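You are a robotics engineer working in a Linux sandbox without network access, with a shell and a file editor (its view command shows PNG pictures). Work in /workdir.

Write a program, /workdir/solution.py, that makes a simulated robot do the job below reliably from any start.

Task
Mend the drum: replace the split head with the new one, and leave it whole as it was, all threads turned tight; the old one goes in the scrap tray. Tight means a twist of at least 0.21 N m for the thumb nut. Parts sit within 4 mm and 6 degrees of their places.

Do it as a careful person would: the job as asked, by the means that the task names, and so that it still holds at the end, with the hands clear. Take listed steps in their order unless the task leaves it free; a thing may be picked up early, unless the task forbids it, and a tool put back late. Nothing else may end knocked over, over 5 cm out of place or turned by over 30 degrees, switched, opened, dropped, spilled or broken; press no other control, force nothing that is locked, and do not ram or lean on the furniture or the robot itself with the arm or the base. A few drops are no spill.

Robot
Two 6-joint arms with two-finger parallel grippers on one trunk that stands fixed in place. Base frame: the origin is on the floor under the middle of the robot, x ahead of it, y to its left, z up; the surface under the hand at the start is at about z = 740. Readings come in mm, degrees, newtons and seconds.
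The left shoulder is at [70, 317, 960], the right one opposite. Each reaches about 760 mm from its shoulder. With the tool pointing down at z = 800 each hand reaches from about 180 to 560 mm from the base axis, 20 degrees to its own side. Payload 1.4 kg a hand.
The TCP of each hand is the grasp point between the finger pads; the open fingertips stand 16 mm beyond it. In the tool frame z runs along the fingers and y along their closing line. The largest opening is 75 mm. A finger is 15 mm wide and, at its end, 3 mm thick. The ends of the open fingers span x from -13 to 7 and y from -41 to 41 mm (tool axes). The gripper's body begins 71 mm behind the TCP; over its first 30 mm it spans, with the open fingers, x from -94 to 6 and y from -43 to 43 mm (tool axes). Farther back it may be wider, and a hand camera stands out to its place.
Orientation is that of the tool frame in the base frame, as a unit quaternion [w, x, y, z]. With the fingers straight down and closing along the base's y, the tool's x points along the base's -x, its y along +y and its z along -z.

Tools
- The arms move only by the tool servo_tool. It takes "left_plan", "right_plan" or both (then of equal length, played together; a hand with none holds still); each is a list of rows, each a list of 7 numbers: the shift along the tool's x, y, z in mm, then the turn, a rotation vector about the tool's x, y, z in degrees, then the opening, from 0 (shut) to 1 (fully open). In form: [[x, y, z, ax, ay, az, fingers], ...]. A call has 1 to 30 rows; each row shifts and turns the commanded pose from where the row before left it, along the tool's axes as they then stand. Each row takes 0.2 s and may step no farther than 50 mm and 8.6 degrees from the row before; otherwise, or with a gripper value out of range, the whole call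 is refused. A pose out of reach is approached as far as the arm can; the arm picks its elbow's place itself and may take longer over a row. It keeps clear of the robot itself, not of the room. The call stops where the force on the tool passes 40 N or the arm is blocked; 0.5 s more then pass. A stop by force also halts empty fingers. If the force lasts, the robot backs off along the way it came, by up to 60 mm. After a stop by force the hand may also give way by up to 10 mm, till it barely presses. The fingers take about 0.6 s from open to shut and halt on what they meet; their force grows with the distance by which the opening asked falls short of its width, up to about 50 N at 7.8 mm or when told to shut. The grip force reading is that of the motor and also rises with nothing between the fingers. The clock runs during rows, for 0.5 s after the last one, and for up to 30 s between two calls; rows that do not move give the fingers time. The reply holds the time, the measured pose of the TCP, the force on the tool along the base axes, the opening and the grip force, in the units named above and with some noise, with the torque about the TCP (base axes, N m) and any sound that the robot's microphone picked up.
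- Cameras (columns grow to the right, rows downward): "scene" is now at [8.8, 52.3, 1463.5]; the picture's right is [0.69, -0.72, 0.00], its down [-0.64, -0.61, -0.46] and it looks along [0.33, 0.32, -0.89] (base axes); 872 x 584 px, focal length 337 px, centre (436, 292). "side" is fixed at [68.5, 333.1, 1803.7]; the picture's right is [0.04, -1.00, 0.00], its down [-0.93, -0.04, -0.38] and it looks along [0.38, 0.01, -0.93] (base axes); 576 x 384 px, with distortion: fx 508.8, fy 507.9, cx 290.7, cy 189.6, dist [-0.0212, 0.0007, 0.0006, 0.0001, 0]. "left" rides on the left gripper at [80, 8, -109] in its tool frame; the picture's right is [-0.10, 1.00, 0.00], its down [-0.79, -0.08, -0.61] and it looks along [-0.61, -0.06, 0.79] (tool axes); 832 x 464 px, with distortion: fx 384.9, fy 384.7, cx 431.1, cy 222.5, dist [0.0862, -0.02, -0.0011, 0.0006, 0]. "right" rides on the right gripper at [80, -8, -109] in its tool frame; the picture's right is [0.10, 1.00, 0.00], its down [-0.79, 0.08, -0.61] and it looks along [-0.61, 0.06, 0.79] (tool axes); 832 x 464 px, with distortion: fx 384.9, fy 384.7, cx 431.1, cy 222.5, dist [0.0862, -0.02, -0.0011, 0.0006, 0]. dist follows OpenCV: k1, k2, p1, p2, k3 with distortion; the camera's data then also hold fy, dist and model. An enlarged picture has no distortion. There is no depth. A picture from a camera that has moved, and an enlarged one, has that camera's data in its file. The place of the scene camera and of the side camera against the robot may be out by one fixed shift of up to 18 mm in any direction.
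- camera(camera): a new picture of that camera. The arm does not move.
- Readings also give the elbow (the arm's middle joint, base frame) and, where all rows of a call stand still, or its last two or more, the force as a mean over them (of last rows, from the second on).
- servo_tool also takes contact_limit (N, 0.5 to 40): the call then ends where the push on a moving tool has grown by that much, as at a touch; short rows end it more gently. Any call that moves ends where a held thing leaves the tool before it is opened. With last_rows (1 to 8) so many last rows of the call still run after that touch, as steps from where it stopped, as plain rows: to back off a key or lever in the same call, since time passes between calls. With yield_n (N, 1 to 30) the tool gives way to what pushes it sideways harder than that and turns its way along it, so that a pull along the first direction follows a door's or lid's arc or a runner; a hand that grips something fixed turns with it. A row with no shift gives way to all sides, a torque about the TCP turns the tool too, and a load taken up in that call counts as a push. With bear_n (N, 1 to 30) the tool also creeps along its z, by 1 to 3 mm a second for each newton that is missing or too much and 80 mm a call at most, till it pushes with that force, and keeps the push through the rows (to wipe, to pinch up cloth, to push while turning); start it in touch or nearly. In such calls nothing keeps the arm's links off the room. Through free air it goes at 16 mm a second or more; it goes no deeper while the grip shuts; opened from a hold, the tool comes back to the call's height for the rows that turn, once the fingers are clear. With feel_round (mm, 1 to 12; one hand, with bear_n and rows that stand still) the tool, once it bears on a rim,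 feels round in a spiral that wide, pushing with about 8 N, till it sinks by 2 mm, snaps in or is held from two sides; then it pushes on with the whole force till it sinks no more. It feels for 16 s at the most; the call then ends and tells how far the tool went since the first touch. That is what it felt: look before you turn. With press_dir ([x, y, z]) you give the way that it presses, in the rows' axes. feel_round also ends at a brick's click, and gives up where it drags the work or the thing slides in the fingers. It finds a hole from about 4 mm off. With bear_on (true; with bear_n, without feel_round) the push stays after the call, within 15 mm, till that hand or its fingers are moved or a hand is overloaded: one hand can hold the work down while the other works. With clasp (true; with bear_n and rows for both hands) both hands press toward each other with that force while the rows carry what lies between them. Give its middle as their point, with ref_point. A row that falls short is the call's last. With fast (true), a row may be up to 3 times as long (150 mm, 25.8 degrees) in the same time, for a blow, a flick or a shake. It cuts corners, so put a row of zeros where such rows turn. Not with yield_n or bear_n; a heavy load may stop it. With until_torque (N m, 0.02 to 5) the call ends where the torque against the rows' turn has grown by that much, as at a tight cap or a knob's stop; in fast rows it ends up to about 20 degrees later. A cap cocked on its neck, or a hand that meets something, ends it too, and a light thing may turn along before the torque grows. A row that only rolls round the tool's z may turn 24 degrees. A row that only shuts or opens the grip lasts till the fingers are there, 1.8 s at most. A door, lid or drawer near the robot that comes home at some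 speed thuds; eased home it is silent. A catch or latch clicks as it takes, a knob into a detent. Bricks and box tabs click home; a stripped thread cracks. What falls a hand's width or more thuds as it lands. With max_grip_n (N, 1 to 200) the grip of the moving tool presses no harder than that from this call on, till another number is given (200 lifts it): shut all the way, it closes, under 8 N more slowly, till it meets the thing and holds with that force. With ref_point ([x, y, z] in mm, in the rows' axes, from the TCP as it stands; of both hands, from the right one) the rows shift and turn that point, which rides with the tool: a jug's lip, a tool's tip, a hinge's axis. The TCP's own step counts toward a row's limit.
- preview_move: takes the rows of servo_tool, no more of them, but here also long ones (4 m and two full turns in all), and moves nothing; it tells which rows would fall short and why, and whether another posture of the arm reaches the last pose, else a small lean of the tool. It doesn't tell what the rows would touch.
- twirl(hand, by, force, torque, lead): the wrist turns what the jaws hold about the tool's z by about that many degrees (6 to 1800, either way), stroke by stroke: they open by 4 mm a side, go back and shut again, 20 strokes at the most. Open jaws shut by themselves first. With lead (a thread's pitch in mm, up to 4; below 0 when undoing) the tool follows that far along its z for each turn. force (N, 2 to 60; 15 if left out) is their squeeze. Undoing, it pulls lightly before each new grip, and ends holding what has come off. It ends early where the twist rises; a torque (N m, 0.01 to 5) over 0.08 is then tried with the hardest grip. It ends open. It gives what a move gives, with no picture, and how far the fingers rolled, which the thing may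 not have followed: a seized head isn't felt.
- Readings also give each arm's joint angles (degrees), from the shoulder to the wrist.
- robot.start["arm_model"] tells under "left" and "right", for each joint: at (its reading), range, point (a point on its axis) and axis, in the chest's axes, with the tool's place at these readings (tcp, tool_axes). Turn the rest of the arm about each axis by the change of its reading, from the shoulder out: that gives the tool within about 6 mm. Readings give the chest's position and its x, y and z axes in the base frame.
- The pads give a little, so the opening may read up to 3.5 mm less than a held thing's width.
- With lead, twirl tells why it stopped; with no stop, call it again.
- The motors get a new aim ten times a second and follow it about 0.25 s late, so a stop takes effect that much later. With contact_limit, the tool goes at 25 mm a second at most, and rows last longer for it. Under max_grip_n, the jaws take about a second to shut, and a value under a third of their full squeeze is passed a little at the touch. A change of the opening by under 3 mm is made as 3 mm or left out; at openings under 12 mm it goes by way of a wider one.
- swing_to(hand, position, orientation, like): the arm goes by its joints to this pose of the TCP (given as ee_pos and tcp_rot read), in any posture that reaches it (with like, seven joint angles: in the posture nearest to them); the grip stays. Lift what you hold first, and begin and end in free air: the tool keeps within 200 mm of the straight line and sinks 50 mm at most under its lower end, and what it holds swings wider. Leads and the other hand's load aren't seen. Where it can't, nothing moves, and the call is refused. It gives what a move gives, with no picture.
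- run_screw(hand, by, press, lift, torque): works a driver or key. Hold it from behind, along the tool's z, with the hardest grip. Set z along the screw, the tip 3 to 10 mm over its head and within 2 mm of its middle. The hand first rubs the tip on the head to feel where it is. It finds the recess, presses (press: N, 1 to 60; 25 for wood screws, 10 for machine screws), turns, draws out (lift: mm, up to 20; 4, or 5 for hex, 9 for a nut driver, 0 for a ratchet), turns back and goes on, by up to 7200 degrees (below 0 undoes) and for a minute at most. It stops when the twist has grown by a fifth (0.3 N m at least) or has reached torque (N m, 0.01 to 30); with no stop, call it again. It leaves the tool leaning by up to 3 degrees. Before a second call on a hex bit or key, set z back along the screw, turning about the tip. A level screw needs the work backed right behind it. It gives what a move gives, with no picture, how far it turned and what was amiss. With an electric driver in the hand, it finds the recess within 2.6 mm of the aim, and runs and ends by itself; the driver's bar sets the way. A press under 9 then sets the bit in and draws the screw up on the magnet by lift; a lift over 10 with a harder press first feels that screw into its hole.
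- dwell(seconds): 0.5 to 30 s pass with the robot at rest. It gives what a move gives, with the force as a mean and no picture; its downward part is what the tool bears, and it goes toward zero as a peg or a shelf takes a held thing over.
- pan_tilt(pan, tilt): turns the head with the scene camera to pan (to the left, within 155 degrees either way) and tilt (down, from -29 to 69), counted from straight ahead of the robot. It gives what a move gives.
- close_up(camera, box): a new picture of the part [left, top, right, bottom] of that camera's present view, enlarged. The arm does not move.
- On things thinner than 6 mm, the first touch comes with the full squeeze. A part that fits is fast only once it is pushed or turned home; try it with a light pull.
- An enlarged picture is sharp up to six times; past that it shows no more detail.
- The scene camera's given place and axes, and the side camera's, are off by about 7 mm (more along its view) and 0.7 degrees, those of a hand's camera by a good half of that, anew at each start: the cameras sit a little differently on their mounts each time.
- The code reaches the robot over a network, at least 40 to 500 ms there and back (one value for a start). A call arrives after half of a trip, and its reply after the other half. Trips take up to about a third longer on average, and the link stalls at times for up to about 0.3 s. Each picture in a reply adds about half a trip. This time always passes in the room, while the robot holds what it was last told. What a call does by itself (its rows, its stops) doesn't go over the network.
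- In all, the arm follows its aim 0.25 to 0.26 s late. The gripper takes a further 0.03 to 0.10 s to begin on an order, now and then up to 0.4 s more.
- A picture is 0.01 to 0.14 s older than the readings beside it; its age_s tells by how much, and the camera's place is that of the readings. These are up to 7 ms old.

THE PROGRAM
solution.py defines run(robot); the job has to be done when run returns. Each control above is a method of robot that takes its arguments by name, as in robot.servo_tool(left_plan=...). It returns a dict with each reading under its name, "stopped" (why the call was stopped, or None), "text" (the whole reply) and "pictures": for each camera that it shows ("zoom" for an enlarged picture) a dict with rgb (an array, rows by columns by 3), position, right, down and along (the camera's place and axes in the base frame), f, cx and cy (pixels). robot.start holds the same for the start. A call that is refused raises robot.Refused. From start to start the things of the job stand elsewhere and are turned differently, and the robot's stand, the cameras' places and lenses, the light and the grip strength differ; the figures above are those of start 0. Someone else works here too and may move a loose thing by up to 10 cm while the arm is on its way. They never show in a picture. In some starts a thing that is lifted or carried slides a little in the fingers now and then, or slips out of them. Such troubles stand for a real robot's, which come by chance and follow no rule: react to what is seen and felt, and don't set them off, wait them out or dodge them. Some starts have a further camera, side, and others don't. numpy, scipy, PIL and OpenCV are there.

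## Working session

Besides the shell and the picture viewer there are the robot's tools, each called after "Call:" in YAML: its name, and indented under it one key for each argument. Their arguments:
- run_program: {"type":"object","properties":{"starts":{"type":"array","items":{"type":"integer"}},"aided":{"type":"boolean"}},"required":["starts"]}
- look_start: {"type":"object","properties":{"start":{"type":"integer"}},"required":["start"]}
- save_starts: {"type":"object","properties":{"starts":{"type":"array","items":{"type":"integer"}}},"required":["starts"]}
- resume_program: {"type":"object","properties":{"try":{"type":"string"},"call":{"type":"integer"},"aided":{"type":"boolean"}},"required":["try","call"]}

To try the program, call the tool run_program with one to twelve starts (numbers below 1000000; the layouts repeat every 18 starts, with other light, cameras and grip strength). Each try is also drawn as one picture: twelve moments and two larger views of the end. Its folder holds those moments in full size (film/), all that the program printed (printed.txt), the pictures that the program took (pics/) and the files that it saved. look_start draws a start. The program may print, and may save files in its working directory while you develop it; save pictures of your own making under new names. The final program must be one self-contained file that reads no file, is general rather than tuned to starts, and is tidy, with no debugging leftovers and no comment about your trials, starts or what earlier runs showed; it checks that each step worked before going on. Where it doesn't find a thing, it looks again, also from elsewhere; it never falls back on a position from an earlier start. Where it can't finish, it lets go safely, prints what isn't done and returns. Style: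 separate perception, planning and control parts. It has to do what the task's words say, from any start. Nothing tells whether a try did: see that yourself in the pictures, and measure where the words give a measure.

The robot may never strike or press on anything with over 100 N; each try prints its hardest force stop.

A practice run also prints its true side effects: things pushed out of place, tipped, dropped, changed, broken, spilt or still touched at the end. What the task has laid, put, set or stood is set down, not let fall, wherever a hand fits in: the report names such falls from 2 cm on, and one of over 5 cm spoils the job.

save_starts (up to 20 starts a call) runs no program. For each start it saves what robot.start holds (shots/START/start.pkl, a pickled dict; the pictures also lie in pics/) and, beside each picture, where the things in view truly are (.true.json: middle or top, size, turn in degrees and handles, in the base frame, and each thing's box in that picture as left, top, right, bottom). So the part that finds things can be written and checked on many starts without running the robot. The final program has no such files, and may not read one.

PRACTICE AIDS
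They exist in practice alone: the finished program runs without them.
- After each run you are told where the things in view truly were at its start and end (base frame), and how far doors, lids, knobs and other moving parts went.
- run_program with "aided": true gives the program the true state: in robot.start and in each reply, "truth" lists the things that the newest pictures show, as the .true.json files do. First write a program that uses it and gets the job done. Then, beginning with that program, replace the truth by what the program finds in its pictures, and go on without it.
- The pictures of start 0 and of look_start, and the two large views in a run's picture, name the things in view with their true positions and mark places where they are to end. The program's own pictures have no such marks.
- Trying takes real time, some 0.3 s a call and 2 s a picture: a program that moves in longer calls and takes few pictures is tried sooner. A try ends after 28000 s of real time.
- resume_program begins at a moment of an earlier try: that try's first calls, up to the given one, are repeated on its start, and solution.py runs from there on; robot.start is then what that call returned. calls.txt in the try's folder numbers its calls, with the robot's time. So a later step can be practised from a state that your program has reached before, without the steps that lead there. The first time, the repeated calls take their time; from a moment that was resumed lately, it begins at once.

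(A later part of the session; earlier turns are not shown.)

```bash
cd /workdir && cat src/45_plans.py
```

```text
# ======================================================================================
# Planning: grips, strokes and parking places
# ======================================================================================

PINCH = np.array([-1.0, 0.0, 10.0])     # where the pads take a small thing, in the tool's frame
TIPS = np.array([0.5, 0.0, 16.0])       # the middle between the fingertips
KNOB_GRIP, BARREL_GRIP = 32.7, 8.0      # heights of the pinch over a nut's foot
NUT_CLEAR, NUT_WIDE = 42.0, 55.0        # openings at which the fingers pass round a knob on its rod, and on the table
ASIDE = (0, -25, 25, -50, 50, -80, 80)  # turns of a hand away from its arm's own line, the handiest first


def nut_grip(foot, azimuth, lean):
    return shift(*(foot + KNOB_GRIP * UP)) @ tool_turn(azimuth, lean) @ shift(*-PINCH)


def held_lean(load_pose):
    """The lean of the hand at which a nut that it holds is upright."""
    return np.degrees(np.arctan2(-load_pose[0, 2], -load_pose[2, 2]))


def setting(shape, load_pose, tool, place):
    """The tool pose, turned like a given one, that has a held thing resting on a place."""
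    T = tool @ load_pose
    return shift(*(place - np.r_[middle_of(shape, T)[:2], apply(T, shape.rim)[:, 2].min()])) @ tool


def carrying(load_pose, place, azimuth):
    """The tool pose that has a held nut standing at a place."""
    R = tool_turn(azimuth, held_lean(load_pose))
    return setting(NUT, load_pose, turn(*np.degrees(np.cross((R @ load_pose)[:3, 2], UP))) @ R, place)


class Pinch:
    """How a loose nut is taken: by which arm, at what azimuth, lean and roll of the hand, and how far from its foot.
    A square pinch closes across the axis of a nut that lies on its side."""

    def __init__(self, side, azimuth, lean, height=KNOB_GRIP, square=True, roll=0):
        self.side, self.azimuth, self.lean, self.height, self.square, self.roll = side, azimuth, lean, height, square, roll

    def pose(self, nut):
        azimuth = self.azimuth + wrap(heading(nut[:, 2]) - self.azimuth, 180) * (self.square and abs(nut[2, 2]) < 0.95)
        return shift(*apply(nut, self.height * UP)) @ tool_turn(azimuth, self.lean, self.roll) @ shift(*-PINCH)

    def held(self, T):
        """A nut's pose in the tool's frame once the fingers have closed; a square pinch centres and straightens it."""
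        if not self.square:
            return T
        return shift(*(apply(T, self.height * UP) * [1, 0, 1])) @ inv(tool_turn(0, held_lean(T))) @ shift(z=-self.height)


class Strokes:
    """How a nut is turned: by which arm, at what lean of the hand, and between which azimuths."""

    def __init__(self, side, lean, lo, hi):
        self.side, self.lean, self.lo, self.hi = side, lean, lo, hi
        self.middle, self.span = (lo + hi) / 2, hi - lo


def plan_strokes(world, reaches, i):
    """The longest stroke on the nut of one rod, with a hand as upright as can be and with reach to spare for a drum
    that creeps away; None if there is none."""
    options = []
    for reach, lean in itertools.product(reaches, (0, 8, 16, 24, 30, 36, -10)):
        azimuths = heading(world.rod(i) - reach.kin.base) + np.arange(-105, 106, 5.0)
        poses = np.array([[nut_grip(world.rod(i, NUT_SEAT + rise), a, lean) for a in azimuths] for rise in (0, 24)])
        clear = (reach.room(reach.joints(poses), NUT_CLEAR, [f"rod {i}", f"knob {i}"], margin=5) > 1.5).all(0)
        for spare in (0, 12, 24):
            clear &= (reach.kin.margin(reach.joints(shift(*(spare * direction(azimuths.mean()))) @ poses)) > 5).all(0)
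            ends = np.flatnonzero(np.diff(np.r_[0, clear, 0])).reshape(-1, 2)
            options += [(5 * (b - a) - 1.5 * abs(lean) + 2.5 * spare, Strokes(reach.side, lean, azimuths[a], azimuths[b - 1]))
                        for a, b in ends if b - a > 8]
    return max(options, key=lambda option: option[0])[1] if options else None


def pinch_ease(world, reach, name, pinches):
    """How freely a hand comes down on a loose nut; less so where the drum hides the nut from its camera.
    The table may be passed more closely than the things on it."""
    poses = np.array([pinch.pose(world.pose(name)) for pinch in pinches])
    way = np.array([shift(z=rise) @ poses for rise in (30, 20, 10, 0)])
    ease = np.minimum(reach.ease(way, NUT_WIDE, [name]), reach.room(reach.joints(way), NUT_WIDE, [name, "table"]) - 4).min(0)
    drum, to_drum = drum_shape(world.fitted), inv(world.place("drum"))
    nut = apply(to_drum @ world.pose(name), NUT.rim)
    for k in np.flatnonzero(ease > 4):
        hidden = drum.hides(nut, apply(to_drum @ way[0, k], HAND_CAMERA)).mean()
        ease[k] = min(ease[k], max(15 - 20 * hidden, 4))
    return ease


def plan_slip(world, reach, i, load_pose):
    """The azimuth at which a hand best lowers a held nut over its rod; None if it cannot."""
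    if not -14 < held_lean(load_pose) < 38:
        return None
    aside = np.arange(-100, 101, 10.0)
    azimuths = heading(world.rod(i) - reach.kin.base) + aside
    poses = [[carrying(load_pose, world.rod(i, height), a) for a in azimuths] for height in (NUT_SEAT, ROD_TOP + 30)]
    ease = reach.holding().ease(poses, NUT_CLEAR, [f"rod {i}"]).min(0)
    return azimuths[np.argmax(np.minimum(ease, 10) - np.abs(aside) / 25)] if ease.max() > 4 else None


def plan_fetch(world, reaches, i):
    """A pinch on a standing nut with which it can be lowered over its rod; None if there is none.
    The arm that will turn the nut is preferred, and a lean at which its camera sees the barrel."""
    turner = getattr(plan_strokes(world, reaches, i), "side", None)
    for reach in sorted(reaches, key=lambda reach: reach.side != turner):
        line = heading(world.place(NUTS[i])[:3, 3] - reach.kin.base)
        for lean in (16, 8, 24, 32, 0, -10):
            pinches = [Pinch(reach.side, line + aside, lean) for aside in ASIDE]
            ease = pinch_ease(world, reach, NUTS[i], pinches)
            if ease.max() > 3 and plan_slip(world, reach, i, inv(nut_grip(np.zeros(3), 0, lean))) is not None:
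                return pinches[np.argmax(ease > min(ease.max() - 1, 10))]
    return None


def plan_righting(world, reaches, name):
    """(cost, pinch) of the pinch on a nut, however it lies, that leaves it nearest to upright in the hand."""
    nut, options = world.pose(name), [(180.0, None)]
    for reach in reaches:
        line = heading(nut[:3, 3] - reach.kin.base)
        azimuths = line + np.array(ASIDE) if abs(nut[2, 2]) >= 0.95 else heading(nut[:, 2]) + np.array([0, 180])
        height = BARREL_GRIP if tilt_of(nut) > 120 else KNOB_GRIP - 2
        pinches = [Pinch(reach.side, azimuth, lean, height) for azimuth in azimuths for lean in range(-45, 46, 3)]
        for pinch, ease in zip(pinches, pinch_ease(world, reach, name, pinches)):
            lean = held_lean(inv(pinch.pose(nut)) @ nut)
            if ease > 1.5 and abs(lean) < 140:
                options.append((abs(lean - 3) - min(ease, 6), pinch))
    return min(options, key=lambda option: option[0])


def plan_any_pinch(world, reaches, name):
    """The freest pinch on a nut at whatever angle to its axis, with the least roll that will do; None if there is none."""
    height = BARREL_GRIP if tilt_of(world.pose(name)) > 120 else KNOB_FOOT - 3 if world.toppled(name) else KNOB_GRIP
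    for roll in (0, 30, 60, 90):
        options = []
        for reach, way in itertools.product(reaches, {roll, -roll}):
            pinches = [Pinch(reach.side, azimuth, lean, height, False, way)
                       for azimuth in range(0, 360, 15) for lean in range(-9, 46, 6)]
            options += zip(pinch_ease(world, reach, name, pinches), pinches)
        ease, pinch = max(options, key=lambda option: option[0])
        if ease > 2 - roll / 20:
            return pinch
    return None


def plan_nut_order(world, reaches, side, rods, crosswise=False):
    """An order of the rods that changes arms least often, beginning with the arm on the given side."""
    sides = {i: getattr(plan_strokes(world, reaches, i), "side", None) for i in rods}

    def cost(order):
        used = [side, *(sides[i] for i in order)]
        crossing = len(order) < 4 or abs(order[0] - order[1]) == 2
        return sum(a != b for a, b in zip(used[:-1], used[1:])) + 9 * (crosswise and not crossing)
    return min(itertools.permutations(rods), key=cost)


def plan_view(reach, mount, target, turned=0.0, distance=250.0, lean=10.0):
    """Joint values from which the hand's camera has the target beyond its fingertips; None if there are none.
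    turned counts from the arm's own line to the target."""
    sight, line = rotvec((0, -28, 0)) @ UP, heading(target - reach.kin.base)
    options = [(abs(a) / 15 + abs(b - lean) / 10 + abs(d) / 25, tool_turn(line + turned + a, b), distance + d)
               for a in (0, -20, 20, -45, 45) for b in (-10, 0, 10, 20, 30, 40, 50, 60) for d in (0, -30, 30, -60, 60, 110)]
    options.sort(key=lambda option: option[0])
    q = reach.joints(np.array([shift(*(target - apply(R, mount[:3, 3] + d * sight))) @ R for _, R, d in options]))
    good = np.flatnonzero(reach.room(q, 75) > 20)
    return q[good[0]] if len(good) else None


def free_places(world, radius, height, near, keep_out=()):
    """Bare places on the table for a round thing, the handiest first; keep_out holds balls that the arms need."""
    places = np.dstack([TopView.GRID, np.full(TopView.CELLS, TABLE)])[::3, ::3].reshape(-1, 3)
    edge = TopView.lookup(world.table, world.on_map(places)) - radius
    bare = (edge > 12) & (np.abs(apply(inv(world.place("tray")), places)).max(1) > TRAY_HALF)
    places, edge = places[bare], edge[bare]
    balls = np.column_stack([places + 15 * UP, np.full(len(places), radius)])
    gap = np.minimum(world.clearance(balls, ["table"]), body_clearance(balls)) - 35
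    for x in (x for x in keep_out if x[2] - x[3] < TABLE + height + 40):
        beside = np.hypot(*(places - x[:3]).T[:2]) - radius
        gap = np.minimum(gap, corner_distance(beside - 15, x[2] - TABLE - height) - x[3] - 12)
    cost = np.linalg.norm(places - near, axis=1) - 3 * np.minimum(edge, 70) - 3 * np.minimum(gap, 30) - 12 * np.minimum(gap, 0)
    return places[gap > -25][np.argsort(cost[gap > -25])]


def spots(reach, places, grips, width, apart=80.0):
    """Yields places where a held thing can be set down, well apart, each with its free tool poses, the best first.
    grips(place) lists the tool poses to choose from."""
    places = places[np.linalg.norm(places - reach.kin.base, axis=1) < 760]
    while len(places):
        poses = np.array(grips(places[0]))
        ease = np.minimum(reach.ease(poses, width, ["table"]), reach.ease(shift(z=50) @ poses, width))
        ease = np.minimum(ease, 12) * (reach.holding().ease(poses, width) > 2)
        if ease.max() > 8:
            yield places[0], poses[ease > 8][np.argsort(-ease[ease > 8], kind="stable")]
        places = places[np.linalg.norm(places - places[0], axis=1) > (apart if ease.max() > 8 else 15)]


def nut_spots(world, reach, load_pose, near, keep_out):
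    """Yields (place, azimuth) for standing a held nut on the table."""
    def grips(place):
        return [carrying(load_pose, place, heading(place - reach.kin.base) + aside) for aside in ASIDE]

    if abs(held_lean(load_pose)) < 55:
        places = free_places(world, KNOB_RADIUS + 10, NUT_HEIGHT, near, keep_out)
        for place, poses in spots(reach, places, grips, NUT_WIDE + 5):
            yield place, heading(poses[0][:, 1]) - 90


def roomy_spots(world, reach, shape, load_pose, tool):
    """Yields, for one roomy place after another, the tool poses that set a held thing down tilted as at a given one."""
    def grips(place):
        return [setting(shape, load_pose, turn(z=yaw) @ tool, place) for yaw in range(0, 360, 20)]

    places = free_places(world, max(shape.radius + 15, 55), 50, (2 * tool[:3, 3] + reach.kin.base) / 3)
    return (poses for _, poses in spots(reach, places, grips, NUT_WIDE))


def plan_laying(world, reaches, reach, name, load_pose, tool):
    """The tool pose that lays a held nut down where the next pinch will right it best; None if there is no place.
    The hand may keep the tilt of its present pose, or lean so that the nut comes to lie on its side."""
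    lean, options = held_lean(load_pose), [(np.inf, None)]
    on_side = shift(*tool[:3, 3]) @ tool_turn(0, max(lean - np.sign(lean) * np.clip(abs(lean), NUT_LYING, 90), -28))
    for tilted in (on_side, tool) if 45 < abs(lean) < 145 else (tool,):
        for poses in itertools.islice(roomy_spots(world, reach, NUT, load_pose, tilted), 5):
            for T in poses:
                world.lay(name, nut_at_rest(T @ load_pose))
                options.append((plan_righting(world, reaches, name)[0], T))
                world.remove(name)
            if min(cost for cost, _ in options) < 30:
                return min(options, key=lambda option: option[0])[1]
    return min(options, key=lambda option: option[0])[1]


# --- the hoop

HOOP_CLEAR = 24.0                       # opening at which the fingers pass on both sides of the hoop's wall
FITTED = ("drum", "fitted hoop", *(f"knob {i}" for i in range(4)))


def hoop_grips(lean):
    """Tool poses in the hoop's frame that pinch its wall from above between two ears, the best first."""
    at = shift(HOOP_WALL, 0, 10.5 + 5 * np.sin(np.radians(lean)))
    return np.array([quarter @ turn(z=45 + aside) @ at @ tool_turn(way, lean) @ shift(*-TIPS)
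                     for aside in (0, -15, 15) for way in (90, -90) for quarter in QUARTERS])


def hoop_ease(reach, poses, ignore):
    return np.minimum(reach.ease(poses, HOOP_CLEAR, ignore), reach.ease(shift(z=45) @ poses, HOOP_CLEAR, ignore))


def hoop_merit(world, reach, poses, eye):
    """How well tool poses suit the hoop on the drum: they are free, and the scene camera sees past the arm."""
    ease = hoop_ease(reach, poses, FITTED)
    hidden = reach.hidden_share(shift(z=25) @ poses, apply(world.place("drum", ROD_TOP), HOOP.rim), eye)
    return np.where(ease > 5, ease - 30 * hidden, -np.inf)


def quarter_merits(world, reach, grips, eye):
    """The merit of each grip for each quarter turn of the hoop on the drum; its former turn is preferred."""
    drum = world.place("drum", HOOP_SEAT)
    return np.array([hoop_merit(world, reach, drum @ quarter @ grips, eye) - 8 * (k > 0) for k, quarter in enumerate(QUARTERS)])


def plan_hoop_quarter(world, reach, grip, eye):
    return QUARTERS[quarter_merits(world, reach, grip[None], eye).argmax()]


def hoop_takes(world, reach, eye):
    """Yields (cost, grip) for each lean at which a hand can take the hoop from where it lies and work at the drum."""
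    ignore = FITTED if "hoop" in world.fitted else ["hoop"]
    for lean in (0, 15, 30):
        grips = hoop_grips(lean)
        ease = hoop_ease(reach, world.pose("hoop") @ grips, ignore)
        merit = quarter_merits(world, reach, grips, eye).max(0) + np.minimum(ease - 8, 0) - np.arange(len(grips)) / 16
        merit[ease < 3] = -np.inf
        if merit.max() > -np.inf:
            yield lean / 3 - merit.max() / 2, grips[merit.argmax()]


def plan_hoop_take(world, reaches, eye):
    """(side, grip) for taking the hoop; None if no arm can."""
    options = [(cost, reach.side, grip) for reach in reaches for cost, grip in hoop_takes(world, reach, eye)]
    note('  hoop take', [(round(o[0]), o[1][0]) for o in options])  #DBG
    return min(options, key=lambda option: option[0])[1:] if options else None


# --- the heads

class SideGrip:
    """A hand that points at a head from the side and a little from above, one finger over its edge and one under it."""

    def __init__(self, side, roll, azimuth, pitch):
        self.side, self.roll, self.azimuth, self.pitch = side, roll, azimuth, pitch
        self.ahead, self.turn = direction(azimuth), tool_turn(azimuth, 90 - pitch, roll)

    def edge(self, centre):
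        return centre - HEAD_RADIUS * self.ahead

    def pose(self, edge, depth, width):
        """The tool pose that has a point on the lower pad, so far behind its tip, at an opening."""
        return shift(*edge) @ self.turn @ shift(-TIPS[0], np.sign(self.turn[2, 1]) * width / 2, depth - TIPS[2])


HEAD_CLEAR = 34.0                       # opening at which the fingers pass round a head's edge
HEAD_WAYS = (("drum", "tray"), ("rest", "drum"))
SHALLOW, DEEP = 8.0, 18.0               # how far the lower finger reaches under a head on the shell, and on its rest


def tray_edge(world, grip):
    """Where the near edge of a head lies when the head is at the tray's far side."""
    tray = world.place("tray", TRAY_FLOOR)
    room = (TRAY_HALF - 10 - HEAD_RADIUS) / np.abs(grip.ahead @ tray[:3, :2]).max()
    return grip.edge(tray[:3, 3] + room * grip.ahead)


def head_stations(world, where, grip):
    """The tool poses that the hand passes through as it takes or leaves a head, and what it may touch there."""
    if where == "drum":
        edge, ignore = grip.edge(world.place("drum", HEAD_SEAT)[:3, 3]), FITTED
        steps = (-4, SHALLOW), (-4, -20), (25, -25), (160 * np.sin(np.radians(grip.pitch)) + 20, DEEP)
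    elif where == "rest":
        edge, ignore = grip.edge(world.place("new head", NEW_HEAD_LEVEL)[:3, 3]), ("new head", *FITTED[1:])
        steps = (-4, DEEP), (-4, -20), (25, -25), (70, DEEP)
    else:
        edge, ignore = tray_edge(world, grip), FITTED[1:]
        steps = (2 * HEAD_RADIUS * np.sin(np.radians(grip.pitch)) + 35, SHALLOW), (25, SHALLOW), (32, -12), (70, -12)
    return [grip.pose(edge + rise * UP, depth, HEAD_CLEAR) for rise, depth in steps], ignore


def plan_side_grip(world, reach, roll, where):
    """(cost, grip) of the flattest free side grip at the drum, the rest or the tray."""
    best = np.inf, None
    for pitch in {"drum": (10, 14, 18, 22, 26), "rest": (10, 14, 18, 22), "tray": (20, 26, 32, 38, 44, 50)}[where]:
        grips = [SideGrip(reach.side, roll, azimuth, pitch) for azimuth in range(-150, 151, 3)]
        stations = [head_stations(world, where, grip) for grip in grips]
        ease = reach.ease([poses for poses, _ in stations], HEAD_CLEAR, stations[0][1]).min(1)
        ease = np.minimum(ease, (np.roll(ease, 1) + ease + np.roll(ease, -1)).clip(0) / 3 + 1)
        cost = pitch / (3 if where == "tray" else 1) - 1.5 * min(ease.max(), 9)
        if ease.max() > 2.5 and cost < best[0]:
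            best = cost, grips[ease.argmax()]
        if ease.max() >= 9:
            break
    return best


def plan_head_move(world, reaches, source, target):
    """(cost, grip, grip): the side grips of one arm at the two ends of a head's way; None where there are none."""
    options = [(999.0, None, None)]
    for reach, roll in itertools.product(reaches, (-90, 90)):
        cost, take = plan_side_grip(world, reach, roll, source)
        if take:
            more, leave = plan_side_grip(world, reach, roll, target)
            options.append((cost + more, take, leave))
    return min(options, key=lambda option: option[0])


def plan_nudge(world, reaches, side, head):
    """(side, poses) for shut fingers that come down beside the low side of a head and push it to the shell's middle;
    None if no arm can. The head's pose and the tool's are in the drum's frame."""
    low, options = heading(head[:2, 3] + 40 * head[:2, 2]), []
    for reach, aside, way, lean in itertools.product(reaches, (0, -12, 12, -24, 24, -36, 36), (90, -90), (0, 15, 30)):
        clear = HEAD_RADIUS + head[:3, 3] @ direction(low + aside) + 18
        poses = [turn(z=low + aside) @ shift(radius, 0, HEAD_SEAT + rise) @ tool_turn(way, lean) @ shift(*-TIPS)
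                 for radius, rise in ((clear, 55), (clear, -5), (HEAD_RADIUS + 3, -5))]
        ease = reach.ease(world.place("drum") @ poses, 0, ["drum"]).min()
        if ease > 4:
            options.append((abs(aside) / 6 + lean / 8 + 3 * (reach.side != side) - min(ease, 8), reach.side, poses))
    return min(options, key=lambda option: option[0])[1:] if options else None


def head_room(world, reaches):
    """Balls for the room that the hands and the heads will need as the heads are changed."""
    balls = [np.zeros((0, 4))]
    for way in HEAD_WAYS:
        for where, grip in zip(way, filter(None, plan_head_move(world, reaches, *way)[1:])):
            reach = next(reach for reach in reaches if reach.side == grip.side)
            balls += list(reach.balls(reach.joints(np.array(head_stations(world, where, grip)[0])), HEAD_CLEAR))
            note('  head plan', where, grip.side, grip.roll, grip.azimuth, grip.pitch)  #DBG
    return np.vstack(balls)


def plan_hoop_spot(world, reaches, side, grip, start):
    """(cost, pose) of the place on the table where a hand, coming from a tool pose, parks the hoop so that it least
    hinders the change of heads."""
    carrier = next(reach for reach in reaches if reach.side == side).holding(rim_balls(HOOP, inv(grip)))
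    places = free_places(world, EAR_REACH - 12, HOOP_HEIGHT, world.place("drum")[:3, 3])
    found = spots(carrier, places, lambda place: [upright(*place, yaw) @ grip for yaw in range(0, 360, 20)], HOOP_CLEAR)
    options = [(np.inf, None)]
    for rank, (_, (T, *_)) in enumerate(itertools.islice(found, 3)):
        cost = 2 * rank + 60 * (not carrier.goes_plainly(start, shift(z=25) @ T))
        world.stand("hoop's place", T @ inv(grip))
        options.append((cost + sum(plan_head_move(world, reaches, *way)[0] for way in HEAD_WAYS), T @ inv(grip)))
        world.remove("hoop's place")
    return min(options, key=lambda option: option[0])


def plan_hoop(world, reaches, eye):
    """(side, grip, the hoop's pose on the table) for taking the hoop off the drum; None if no arm can."""
    options = []
    for reach in reaches:
        for cost, grip in hoop_takes(world, reach, eye):
            more, spot = plan_hoop_spot(world, reaches, reach.side, grip, shift(z=60) @ world.pose("hoop") @ grip)
            options += [(cost + more, reach.side, grip, spot)] * (spot is not None)
            if any(option[1] == reach.side for option in options) and min(option[0] for option in options) < 16:
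                break
    note('  hoop options', [(round(o[0]), o[1][0], o[3][:2, 3].round()) for o in options])  #DBG
    return min(options, key=lambda option: option[0])[1:] if options else None
```

```bash
cd /workdir && cat src/20_shapes.py; cat dev/x_topple.py; cat /tmp/f.sh; cat /tmp/sub.py
```

```text
# ======================================================================================
# Perception: the shapes of the parts
# ======================================================================================

TABLE = 740.0
PLATE = np.array([(-60, -410, 870), (152, 410, 895.0)])  # corners of the robot's shoulder plate
ROD_CIRCLE, ROD_TOP = 99.0, 86.0
HEAD_SEAT, HOOP_SEAT, NUT_SEAT = 60.8, 68.8, 71.8       # undersides of the parts above the table
SHELL_RADIUS, SHELL_TOP = 76.0, 74.8
HEAD_RADIUS, HEAD_HEIGHT = 84.5, 16.0
HOOP_WALL, HOOP_HEIGHT, EAR_REACH = 82.6, 24.0, 109.0
NUT_HEIGHT, KNOB_RADIUS, KNOB_FOOT = 37.2, 14.1, 23.3
NUT_LYING = 72.0                                        # tilt of a nut that lies on its side
THREAD = 6.5                                            # mm, and so turns, from a nut's seat to where it comes free
NEW_HEAD_LEVEL = 31.0                                   # underside of the new head on its rest
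TRAY_HALF, TRAY_FLOOR, TRAY_HEIGHT = 115.0, 4.0, 30.0
LEAFLET_HEIGHT = 270.0
QUARTERS = [turn(z=90 * i) for i in range(4)]
RING_TILTS = {0: 1, 8: 6, 16: 12, 24: 16, 32: 20, 40: 24}   # ways to lie: a tilt, and in how many directions it is tried


class Group:
    """Shapes that move as one; the muted ones only hide the others."""

    def __init__(self, parts, muted=()):
        self.parts, self.muted = list(parts), list(muted)

    def edges(self, eye):
        return np.vstack([moved_rows(T, shape.edges(apply(inv(T), eye))) for shape, T in self.parts])

    def hides(self, P, eye):
        hidden = np.zeros(len(P), bool)
        for shape, T in self.parts + self.muted:
            hidden |= shape.hides(apply(inv(T), P), apply(inv(T), eye))
        return hidden


class Nut:
    """Thumb nut; the origin is the middle of the barrel's open end."""

    radius, height = KNOB_RADIUS, NUT_HEIGHT
    rim = np.vstack([circle(r, z, 12)[:, :3] for r, z in ((6.6, 0), (KNOB_RADIUS, KNOB_FOOT), (KNOB_RADIUS, NUT_HEIGHT - 1))])
    tilts, spins = {0: 1, 40: 8, NUT_LYING: 16, 100: 8, 135: 8, 180: 1}, (0,)
    likely, sure = 0.36, 0.52   # shares of its edges that must match: where it is expected, and anywhere else

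    def edges(self, eye):
        r = KNOB_RADIUS
        knob = [(r - 1, KNOB_FOOT), (r, KNOB_FOOT + 1), (r, NUT_HEIGHT - 2.1), (r - 2.1, NUT_HEIGHT)]
        barrel = outline([(6.6, 0), (6.6, KNOB_FOOT)], eye, 0.8, ends=(True, False))
        apart = ~behind_cylinder(barrel[:, :3], eye, r + 1, KNOB_FOOT - 0.5, NUT_HEIGHT)
        return np.vstack([outline(knob, eye, 1.5, dark=1), barrel[apart]])

    def hides(self, P, eye):
        return (behind_cylinder(P, eye, 13.2, KNOB_FOOT + 0.5, NUT_HEIGHT - 1.5)
                | behind_cylinder(P, eye, 6.2, 0.3, KNOB_FOOT))


class RodTip:
    """The end of a rod that stands out over the hoop; the origin is the middle of its flat top."""

    def edges(self, eye):
        return np.vstack([outline([(2.95, -13), (2.95, -1.1), (2, 0)], eye, 0.5, ends=(False, False)),
                          circle(2, 0, 0.3)])

    def hides(self, P, eye):
        return np.zeros(len(P), bool)


class Hoop:
    """Hoop with four ears; the origin is the middle of its underside."""

    radius, height = EAR_REACH - 8, HOOP_HEIGHT
    rim = np.vstack([circle(89, 0, 25)[:, :3], [EAR_REACH * direction(90 * i) for i in range(4)]])
    tilts, spins = RING_TILTS, range(0, 90, 6)
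    likely, sure = 0.3, 0.35

    def __init__(self):
        ear = polyline([(89, -10, 3), (109, -10, 3), (109, 10, 3), (89, 10, 3)])
        self.rows = np.vstack([circle(81.1, HOOP_HEIGHT, dark=(1, 0)),
                               circle(84.1, HOOP_HEIGHT, dark=(-1, 0)),
                               circle(89, 3, 5), circle(89, 0, 5),
                               *(moved_rows(T, ear) for T in QUARTERS)])

    def edges(self, eye):
        return self.rows

    def hides(self, P, eye):
        hidden = np.zeros(len(P), bool)
        for r, z0, z1 in ((81.6, 0, 23.5), (83.6, 0, 23.5), (86, 0.4, 2.6), (88.4, 0.4, 2.6)):
            hidden |= behind_cylinder(P, eye, r, z0, z1, hollow=True)
        for T in QUARTERS:
            hidden |= behind_box(apply(T, P), apply(T, eye), (85, -9.6, 0.4), (108.6, 9.6, 2.6))
        return hidden


class Head:
    """Drum head: a film over a ring; the origin is the middle of the ring's underside."""

    radius, height, rim = HEAD_RADIUS, HEAD_HEIGHT, circle(HEAD_RADIUS, 0, 25)[:, :3]
    tilts, spins = RING_TILTS, (0,)
    likely, sure = 0.3, 0.35

    def __init__(self):
        self.rows = np.vstack([circle(78.9, HEAD_HEIGHT, dark=(1, -1)),
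                               circle(HEAD_RADIUS, 8, 4), circle(HEAD_RADIUS, 0, 4)])

    def edges(self, eye):
        """Seen edge-on, the far side of the film could be taken for the near side of the ring, so it is left out."""
        edge_on = abs(eye[2] - HEAD_HEIGHT / 2) < 0.15 * np.hypot(*eye[:2])
        return self.rows[self.rows[:, :2] @ eye[:2] > HEAD_RADIUS ** 2] if edge_on else self.rows

    def hides(self, P, eye):
        return behind_cylinder(P, eye, 78.4, 1, HEAD_HEIGHT - 0.3) | behind_cylinder(P, eye, 84, 0.3, 7.7)


class Shell:
    """Drum shell with its foot, lugs and rods; the origin is on the table under its middle."""

    radius, height = ROD_CIRCLE + KNOB_RADIUS, NUT_SEAT + NUT_HEIGHT

    def edges(self, eye):
        rows = [circle(84, 0, 5, dark=(-1, 0))]
        for T in QUARTERS:
            at = T @ shift(ROD_CIRCLE)
            rows.append(moved_rows(at, outline([(3, 46), (3, ROD_TOP)], apply(inv(at), eye), ends=(False, True))))
        return np.vstack(rows)

    def hides(self, P, eye):
        hidden = behind_cylinder(P, eye, 75.5, 0, 74.5) | behind_cylinder(P, eye, 83.5, 0.3, 5)
        for T in QUARTERS:
            hidden |= behind_box(apply(T, P), apply(T, eye), (76, -6.5, 24), (105, 6.5, 44))
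        return hidden


class Tray:
    """Square tray; the origin is on the table under its middle."""

    radius, height = 1.42 * TRAY_HALF, TRAY_HEIGHT

    def __init__(self):
        def square(half, z):
            return [moved_rows(T, polyline([(half, -half, z), (half, half, z)], 5)) for T in QUARTERS]
        self.rows = np.vstack(square(TRAY_HALF, TRAY_HEIGHT) + square(TRAY_HALF, 0) + square(TRAY_HALF - 5, TRAY_FLOOR))

    def edges(self, eye):
        return self.rows

    def hides(self, P, eye):
        lo, hi = (TRAY_HALF - 4.5, 0.5 - TRAY_HALF, 0.3), (TRAY_HALF - 0.5, TRAY_HALF - 0.5, TRAY_HEIGHT - 0.5)
        return np.any([behind_box(apply(T, P), apply(T, eye), lo, hi) for T in QUARTERS], 0)


class Fingers:
    """Both fingers at an opening, in the tool's frame."""

    SECTIONS = ((16, -5, 2.7), (1.5, -18, 5.2), (-11, -27, 7.4), (-48, -62, 22.4), (-62, -94, 22.8))  # z, -x end, thickness

    def __init__(self, width):
        self.half = width / 2

    def edges(self, eye):
        rows = []
        for s in (-1, 1):
            back = [(6, s * (self.half + t), z) for z, _, t in self.SECTIONS[:4]]
            face = [(x, s * self.half, z) for z, x in ((16, 6), (16, -5), (1.5, -18))]
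            rows += [polyline(back, 1.0, dark=(0, -s, 0)), polyline(face, 1.5, dark=(0, s, 0)),
                     polyline([(6, s * self.half, 16), back[0]], 0.4, dark=(0, 0, -1))]
        return np.vstack(rows)

    def hides(self, P, eye):
        return np.zeros(len(P), bool)

    def hulls(self):
        """Convex pieces that together hold the fingers and the gripper's body."""
        out = [np.array([(x, y, z) for x in (6, -94) for y in (-62, 62) for z in (-61, -85)], float)]
        for s in (-1, 1):
            corners = [[(x, s * (self.half + y), z) for x in (6, x0) for y in (0, t)] for z, x0, t in self.SECTIONS]
            out += [np.array(a + b, float) for a, b in zip(corners[:-1], corners[1:])]
        return out


class Block:
    """An upright cylinder that is only kept clear of."""

    def __init__(self, radius, height):
        self.radius, self.height = radius, height


def middle_of(shape, T):
    return apply(T, shape.height / 2 * UP)


def rested(shape, T, z):
    """A part's pose, raised or lowered until its lowest point is at a height."""
    return shift(z=z - apply(T, shape.rim)[:, 2].min()) @ T


def nut_at_rest(T):
    """How a nut comes to stand or lie on the table when it is let go in a pose."""
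    if tilt_of(T) > 20:
        tilt = NUT_LYING if tilt_of(T) < 125 else 180
        T = upright(*apply(T, KNOB_FOOT * UP), heading(T[:, 2])) @ turn(y=tilt) @ shift(z=-KNOB_FOOT)
    return rested(NUT, T, TABLE)


def rod_pose(i, height=0.0):
    return QUARTERS[i] @ shift(ROD_CIRCLE, 0, height)


NUT, ROD_TIP, HOOP, HEAD, BARE_SHELL, TRAY = Nut(), RodTip(), Hoop(), Head(), Shell(), Tray()
NUTS = ("first nut", "second nut", "third nut", "fourth nut")
SHAPES = {"drum": BARE_SHELL, "tray": TRAY, "old head": HEAD, "new head": HEAD, "hoop": HOOP, **dict.fromkeys(NUTS, NUT),
          "rest": Block(71, NEW_HEAD_LEVEL + HEAD_HEIGHT), "hoop's place": Block(HOOP.radius, HOOP.height)}
SEATS = {"old head": shift(z=HEAD_SEAT), "new head": shift(z=HEAD_SEAT), "hoop": shift(z=HOOP_SEAT),
         **{name: rod_pose(i, NUT_SEAT) for i, name in enumerate(NUTS)}}
AS_FOUND = {name: T for name, T in SEATS.items() if name != "new head"}


def near_seat(name, T):
    """Whether a part with this pose in the drum's frame (None: unseen) is on its rod, on the shell or over the rods."""
    if T is None:
        return False
    off = T[:3, 3] - SEATS[name][:3, 3]
    if name in NUTS:
        return np.hypot(*off[:2]) < 5 and off[2] < THREAD + 5
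    return np.linalg.norm(off) < (5 if name == "hoop" else 28) and tilt_of(T) < (3 if name == "hoop" else 16)


def on_seat(name, T):
    """Whether a part with this pose in the drum's frame (None: unseen) sits in its place."""
    return T is not None and np.linalg.norm(T[:3, 3] - SEATS[name][:3, 3]) < 5 and (name in NUTS or tilt_of(T) < 2.3)


def drum_shape(fitted, muted=()):
    """The shell with the parts that are on it, given as their poses by name."""
    parts = [(BARE_SHELL, np.eye(4))] + [(SHAPES[name], T) for name, T in fitted.items()]
    return Group([part for part in parts if part[0] not in muted], [part for part in parts if part[0] in muted])
def topple(job,i,rng):
    """development only: leaves a nut toppled, to practise the recovery"""
    crew,W=job.crew,job.world; c=NutCarry(crew,i); p0=W.pose(c.name)[:3,3]
    c.pick_up(plan_fetch(W,crew.reaches,i) or c.righting()); arm=crew.arm
    for _ in range(400):
        p=p0+rng.uniform(0,70)*direction(rng.uniform(0,360))
        T=setting(NUT,arm.load_pose,tool_turn(rng.uniform(0,360),held_lean(arm.load_pose)+rng.choice([-22,22,35])),p+rng.uniform(3,8)*UP)
        if TopView.lookup(W.table,W.on_map(p))>70 and arm.reach.ease(np.array([T,shift(z=40)@T]),60,['table']).min()>9 and W.ground(p)==0: break
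    arm.travel(arm.joints(shift(z=25)@T)); arm.glide(T,5); arm.unload(); arm.grip(55); arm.glide(shift(z=40)@T,10)
    W.lose(c.name,upright(*p0,0)); note('TOPPLED',i,p)
    crew.recover()
def main(robot):
    job=Job(robot); rng=np.random.default_rng(int(abs(robot.start['right_ee_pos'][0])*10))
    rest=job.steps[6:]; job.steps=job.steps[:6]+rest
    while len(job.steps)>4:
        checkpoint(job); job.persist(job.steps[0][1]); del job.steps[0]
    for i in rng.permutation(4)[:2]: topple(job,int(i),rng)
    job.do()
    if not job.steps: proof(job)
f() { grep -v "route\|travel\|core\|look drum\|look tray\|stroke\|twist\|look old\|look new\|nut s 0.4\|anchor\|  tip" runs/${R:-034}_start$1/notes.txt | sed -n "/$2/,\$p" | sed 's/0000000*[0-9]//; s/  */ /g' | cut -c1-${4:-150} | awk '/^NUT/{s=1} /^PICK|^MISHAP/{s=0} !(s&&/settle miss/)' | head -$3; }
def sub(path,a,b):
    s=open(path).read(); assert s.count(a)==1,(s.count(a),a); open(path,'w').write(s.replace(a,b))
def cut(path,a,b,new):
    s=open(path).read(); i=s.index(a); j=s.index(b,i); open(path,'w').write(s[:i]+new+s[j:])
```

```bash
cd /workdir && cat dev/lib4.py dev/x_proof.py; grep -h "PROOF\|DRAWN" runs/034_start{107,110}/notes.txt | cut -c1-120 | tail -42
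```

```text
# ---- development only
import pickle as _pickle, time as _time, traceback as _tb, copyreg as _copyreg
np.set_printoptions(precision=2, suppress=True, linewidth=220)
LOG=[]; _notes=open('notes.txt','w'); SPENT={}
def note(*a): print(*a,file=_notes,flush=True)
def trace(): note('MISHAP #',Logged.count,' < '.join(f'{f.name}' for f in _tb.extract_tb(__import__('sys').exc_info()[2])[:0:-1]),'|',__import__('sys').exc_info()[1])
class Logged:
    count=0; truth=None; time=0
    def __init__(self, robot):
        self._r=robot; self.start=robot.start; self.Refused=robot.Refused; self.t0=_time.time(); Logged.truth=robot.start.get('truth')
        LOG.append(('start',{}, self._strip(robot.start)))
    def _strip(self,r):
        o={k:v for k,v in r.items() if k!='pictures'}
        o['pictures']={c:{a:b for a,b in p.items() if a!='rgb'} for c,p in r.get('pictures',{}).items()}
        return o
    def __getattr__(self,name):
        f=getattr(self._r,name)
        def g(**kw):
            t=_time.time(); r=f(**kw); Logged.count+=1; s=SPENT.setdefault(name,[0,0]); s[0]+=1; s[1]+=_time.time()-t
            LOG.append((name,kw,self._strip(r))); Logged.time=r.get('t',Logged.time)
            Logged.truth=r.get('truth',Logged.truth)
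            extra=[l for l in r['text'].split('\n') if not l.startswith(('left_','right_','t:','chest','head pan','left joints','right joints'))]
            if name not in ('camera','close_up') and (extra or r.get('stopped')): note('   #',Logged.count,name,str(extra or r.get('stopped'))[:150])
            return r
        return g
def draw(pic,shape,T,others=(),img=None,col=None):
    if img is None: img=np.ascontiguousarray(pic.rgb[...,::-1]).copy()
    rows,px,n,s=visible_edges(pic,shape,T,others)
    cols=[(0,0,255),(0,255,0),(255,0,0),(255,0,255),(255,255,0),(0,160,255)]
    for r,p in zip(rows,px):
        cv2.circle(img,tuple(np.rint(p*16).astype(int)),12,col or (0,0,255),-1,cv2.LINE_AA,4)
    return img
def overlay(tag,pic,shape,T,others=()): cv2.imwrite(f'o{Logged.count:04d}{tag}.jpg',draw(pic,shape,T,others),[1,70])
TRUE={'drum':'small drum shell','hoop':'drum hoop','tray':'scrap tray','old head':'split head',**dict.fromkeys(NUTS,'thumb nut')}
def truth_of(name,near=None):
    t=Logged.truth
    if t is None: return ''
    ts=[x for x in (t['things'] if isinstance(t,dict) else t) if x['name']==TRUE.get(name,name) and 'centre' in x]
    if not ts: return ''
    x=min(ts,key=lambda n:flat_distance(n['centre'],near)) if near is not None else ts[0]
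    return 'true %s %d %d'%([int(v) for v in x['centre']],x['yaw'],x['tilt'])
def tr(work): return truth_of(work.name,work.arm.tool[:3,3])+' '+truth_of('drum')
def seen(eyes,viewer,name,pic,shape,fit,others,mm,level,noise):
    W=eyes.world; P=W.place(name); guess=inv(W.estimator.camera(viewer))@W.place(name,level); d=untwist(inv(guess)@fit.T)
    core=name=='drum' and mm in (0,2,3)
    note('  core' if core else ' look '+name,viewer.name[0],mm,'#',Logged.count,'sup %.2f n %d sur %.0f'%(fit.support,fit.count,fit.surprise),'d',d[[0,1,2,5]].round(1),*(() if core else ('est',P[:2,3].round(1),'%.1f'%heading(P[:,0]),truth_of(name,P[:3,3]))))
    if not core and (mm>1 or fit.support<0.36 or viewer.name=='scene' or name!='drum' or Logged.count%4==0): overlay('' if mm<1 else '_%d'%mm,pic,shape,fit.T,others)
def held(eyes,arm,pic,centred,fit,pivot):
    T=arm.mount@fit.T@shift(*-pivot)@arm.load_pose; c=apply(arm.tool@T,[0,0,SHAPES[arm.load].height/2])
    note(' held',arm.load,'#',Logged.count,'sup %.2f n %d'%(fit.support,fit.count),'moved',untwist(shift(*-pivot)@T@inv(arm.load_pose)@shift(*pivot)).round(1),'tilt %.1f'%tilt_of(arm.tool@T),'w',arm.width,'est',c.round(1),truth_of(arm.load,c))
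    overlay('h',pic,centred,fit.T)
def fallen(name,pic,fit,T,camera,others):
    c=middle_of(SHAPES[name],T)
    note(' fallen',name,'#',Logged.count,'sup %.2f n %d sur %.0f'%(fit.support,fit.count,fit.surprise),'est',c.round(1),'tilt %.0f toward %.0f'%(tilt_of(T),heading(T[:,2])),truth_of(name,c))
    overlay('x',pic,SHAPES[name],inv(camera)@T,others)
def sighted(eyes,arm,pic,guess,fit,others):
    W=eyes.world; T=inv(W.place('drum'))@W.estimator.camera(eyes.scene)@fit.T; c=(W.place('drum')@T)[:3,3]-W.place('drum')[:3,3]
    note(' sight',arm.load,'#',Logged.count,'sup %.2f n %d'%(fit.support,fit.count),'moved',untwist(inv(guess)@fit.T).round(1),'rel',c.round(1),'yaw %.1f tilt %.1f'%(heading(T[:,0]),tilt_of(T)),truth_of(arm.load),truth_of('drum'))
    overlay('s',pic,SHAPES[arm.load],fit.T,others)
def checkpoint(job,name=None):
    name=name or str(10-len(job.steps))
    class P(_pickle.Pickler):
        def persistent_id(self,o):
            if isinstance(o,Logged): return 'robot'
            if isinstance(o,type) and globals().get(o.__name__) is o and o.__module__==Crew.__module__: return 'C:'+o.__name__
        def reducer_override(self,o):
            if isinstance(o,Picture): return (_copyreg._reconstructor,(type(o),object,None),{k:v for k,v in o.__dict__.items() if k not in ('rgb','tone','blocked')})
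            if type(o).__module__==Crew.__module__ and not isinstance(o,type): return (_copyreg._reconstructor,(type(o),object,None),{k:({a:b for a,b in v.items() if a!='pictures'} if k=='reply' else v) for k,v in o.__dict__.items()})
            return NotImplemented
    with open(f'ck_{name}.pkl','wb') as f: P(f).dump((Logged.count,job.crew,job.tightened,len(job.steps)))
    note('CHECKPOINT',name,Logged.count,job.steps[0][0],'t',Logged.time,'real %.0f'%(_time.time()-job.crew.robot.t0))
def restore(robot,path):
    class U(_pickle.Unpickler):
        def persistent_load(self,i): return robot if i=='robot' else globals()[i[2:]]
    Logged.count,crew,tight,left=U(open(path,'rb')).load()
    global Crew
    C=Crew; Crew=lambda r: crew
    try: job=Job(robot)
    finally: Crew=C
    job.tightened=tight if isinstance(tight,list) else [0]*4; left+=isinstance(tight,set); job.steps=job.steps[len(job.steps)-left:]
    return job
def run(robot):
    robot=Logged(robot)
    try: main(robot)
    except BaseException:
        note(_tb.format_exc()); raise
    finally: _pickle.dump(LOG,open('log.pkl','wb')); note('END t',Logged.time,'real %.0f cpu %.0f'%(_time.time()-robot.t0,_time.process_time()),{k:(a,round(b)) for k,(a,b) in SPENT.items()})
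def main(robot): Job(robot).do()

def proof(job):
    """development only: the twist at which each nut comes loose, after the job"""
    crew=job.crew; out=[]
    for i in job.nut_order(range(4)):
        w=NutWork(crew,i); w.approach(w.strokes.middle,w.strokes.lo)
        back=[w.inch(5),w.inch(3)]; w.arm.relax(); fw=[w.inch(-5),w.inch(-3)]; w.arm.relax(); w.swing(w.azimuth)
        note('PROOF',i,np.round(back,2),np.round(fw,2))
    job.withdraw()
def main(robot):
    job=Job(robot); job.do()
    if not job.steps: proof(job)
DRAWN 2 0.34 1 [0.16, 0.06, 0.11, 0.11, 0.33, 0.33, 0.38] drum -0.3
DRAWN 3 0.34 1 [0.06, 0.07, 0.07, 0.21, 0.33, 0.4] drum -0.5
DRAWN 1 0.34 1 [0.03, 0.05, 0.07, 0.12, 0.18, 0.29, 0.27, 0.39] drum -0.5
DRAWN 1 0.34 1 [0.45] drum 0.0
DRAWN 1 0.34 3 [0.42, 0.31, 0.36] drum -1.6
DRAWN 3 0.34 1 [0.45] drum 0.0
DRAWN 3 0.34 3 [0.38] drum -3.6
DRAWN 0 0.34 1 [0.52] drum 0.0
DRAWN 0 0.34 3 [0.24] drum -4.5
DRAWN 2 0.34 1 [0.37] drum 0.0
DRAWN 2 0.34 3 [0.26, 0.55, 0.35] drum 0.4
DRAWN 0 0.45 3 [0.32] drum -2.9
DRAWN 0 0.45 3 [0.28] drum -4.6
DRAWN 0 0.45 3 [0.24] drum -4.2
DRAWN 0 0.45 3 [0.33] drum -3.4
DRAWN 2 0.45 3 [0.41] drum -2.9
DRAWN 1 0.45 3 [0.52, 0.47] drum -2.4
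DRAWN 3 0.45 3 [0.31, 0.35, 0.38, 0.48, 0.51] drum -0.3
PROOF 0 [0.48 0.37] [0.56 0.43]
PROOF 3 [0.47 0.38] [0.47 0.3 ]
PROOF 1 [0.47 0.31] [0.57 0.37]
PROOF 2 [0.39 0.33] [0.44 0.33]
DRAWN 2 0.34 1 [0.04, 0.1, 0.05, 0.12, 0.16, 0.21, 0.3, 0.34] drum 0.1
DRAWN 0 0.34 1 [0.11, 0.11, 0.18, 0.2, 0.23, 0.3, 0.35] drum -0.8
DRAWN 1 0.34 1 [0.05, 0.05, 0.03, 0.08, 0.3, 0.37] drum -0.2
DRAWN 3 0.34 1 [0.08, 0.08, 0.1, 0.25, 0.38] drum -0.0
DRAWN 1 0.34 1 [0.46] drum 0.0
DRAWN 1 0.34 3 [0.4, 0.47, 0.37] drum -0.0
DRAWN 3 0.34 1 [0.41] drum 0.0
DRAWN 3 0.34 3 [0.38, 0.35, 0.6] drum 0.0
DRAWN 0 0.34 1 [0.28, 0.34] drum -0.3
DRAWN 0 0.34 3 [0.33, 0.34, 0.41] drum -1.9
DRAWN 2 0.34 1 [0.31, 0.42] drum -0.1
DRAWN 2 0.34 3 [0.43, 0.45, 0.52] drum -1.1
DRAWN 2 0.45 3 [0.67] drum -2.9
DRAWN 0 0.45 3 [0.48, 0.5, 0.51] drum -1.4
DRAWN 1 0.45 3 [0.4, 0.34, 0.35, 0.52, 0.54] drum -0.0
DRAWN 3 0.45 3 [0.49, 0.45, 0.41, 0.5] drum -0.1
PROOF 0 [0.44 0.31] [0.46 0.39]
PROOF 1 [0.5  0.38] [0.48 0.39]
PROOF 3 [0.39 0.35] [0.59 0.5 ]
PROOF 2 [0.42 0.33] [0.48 0.45]
```

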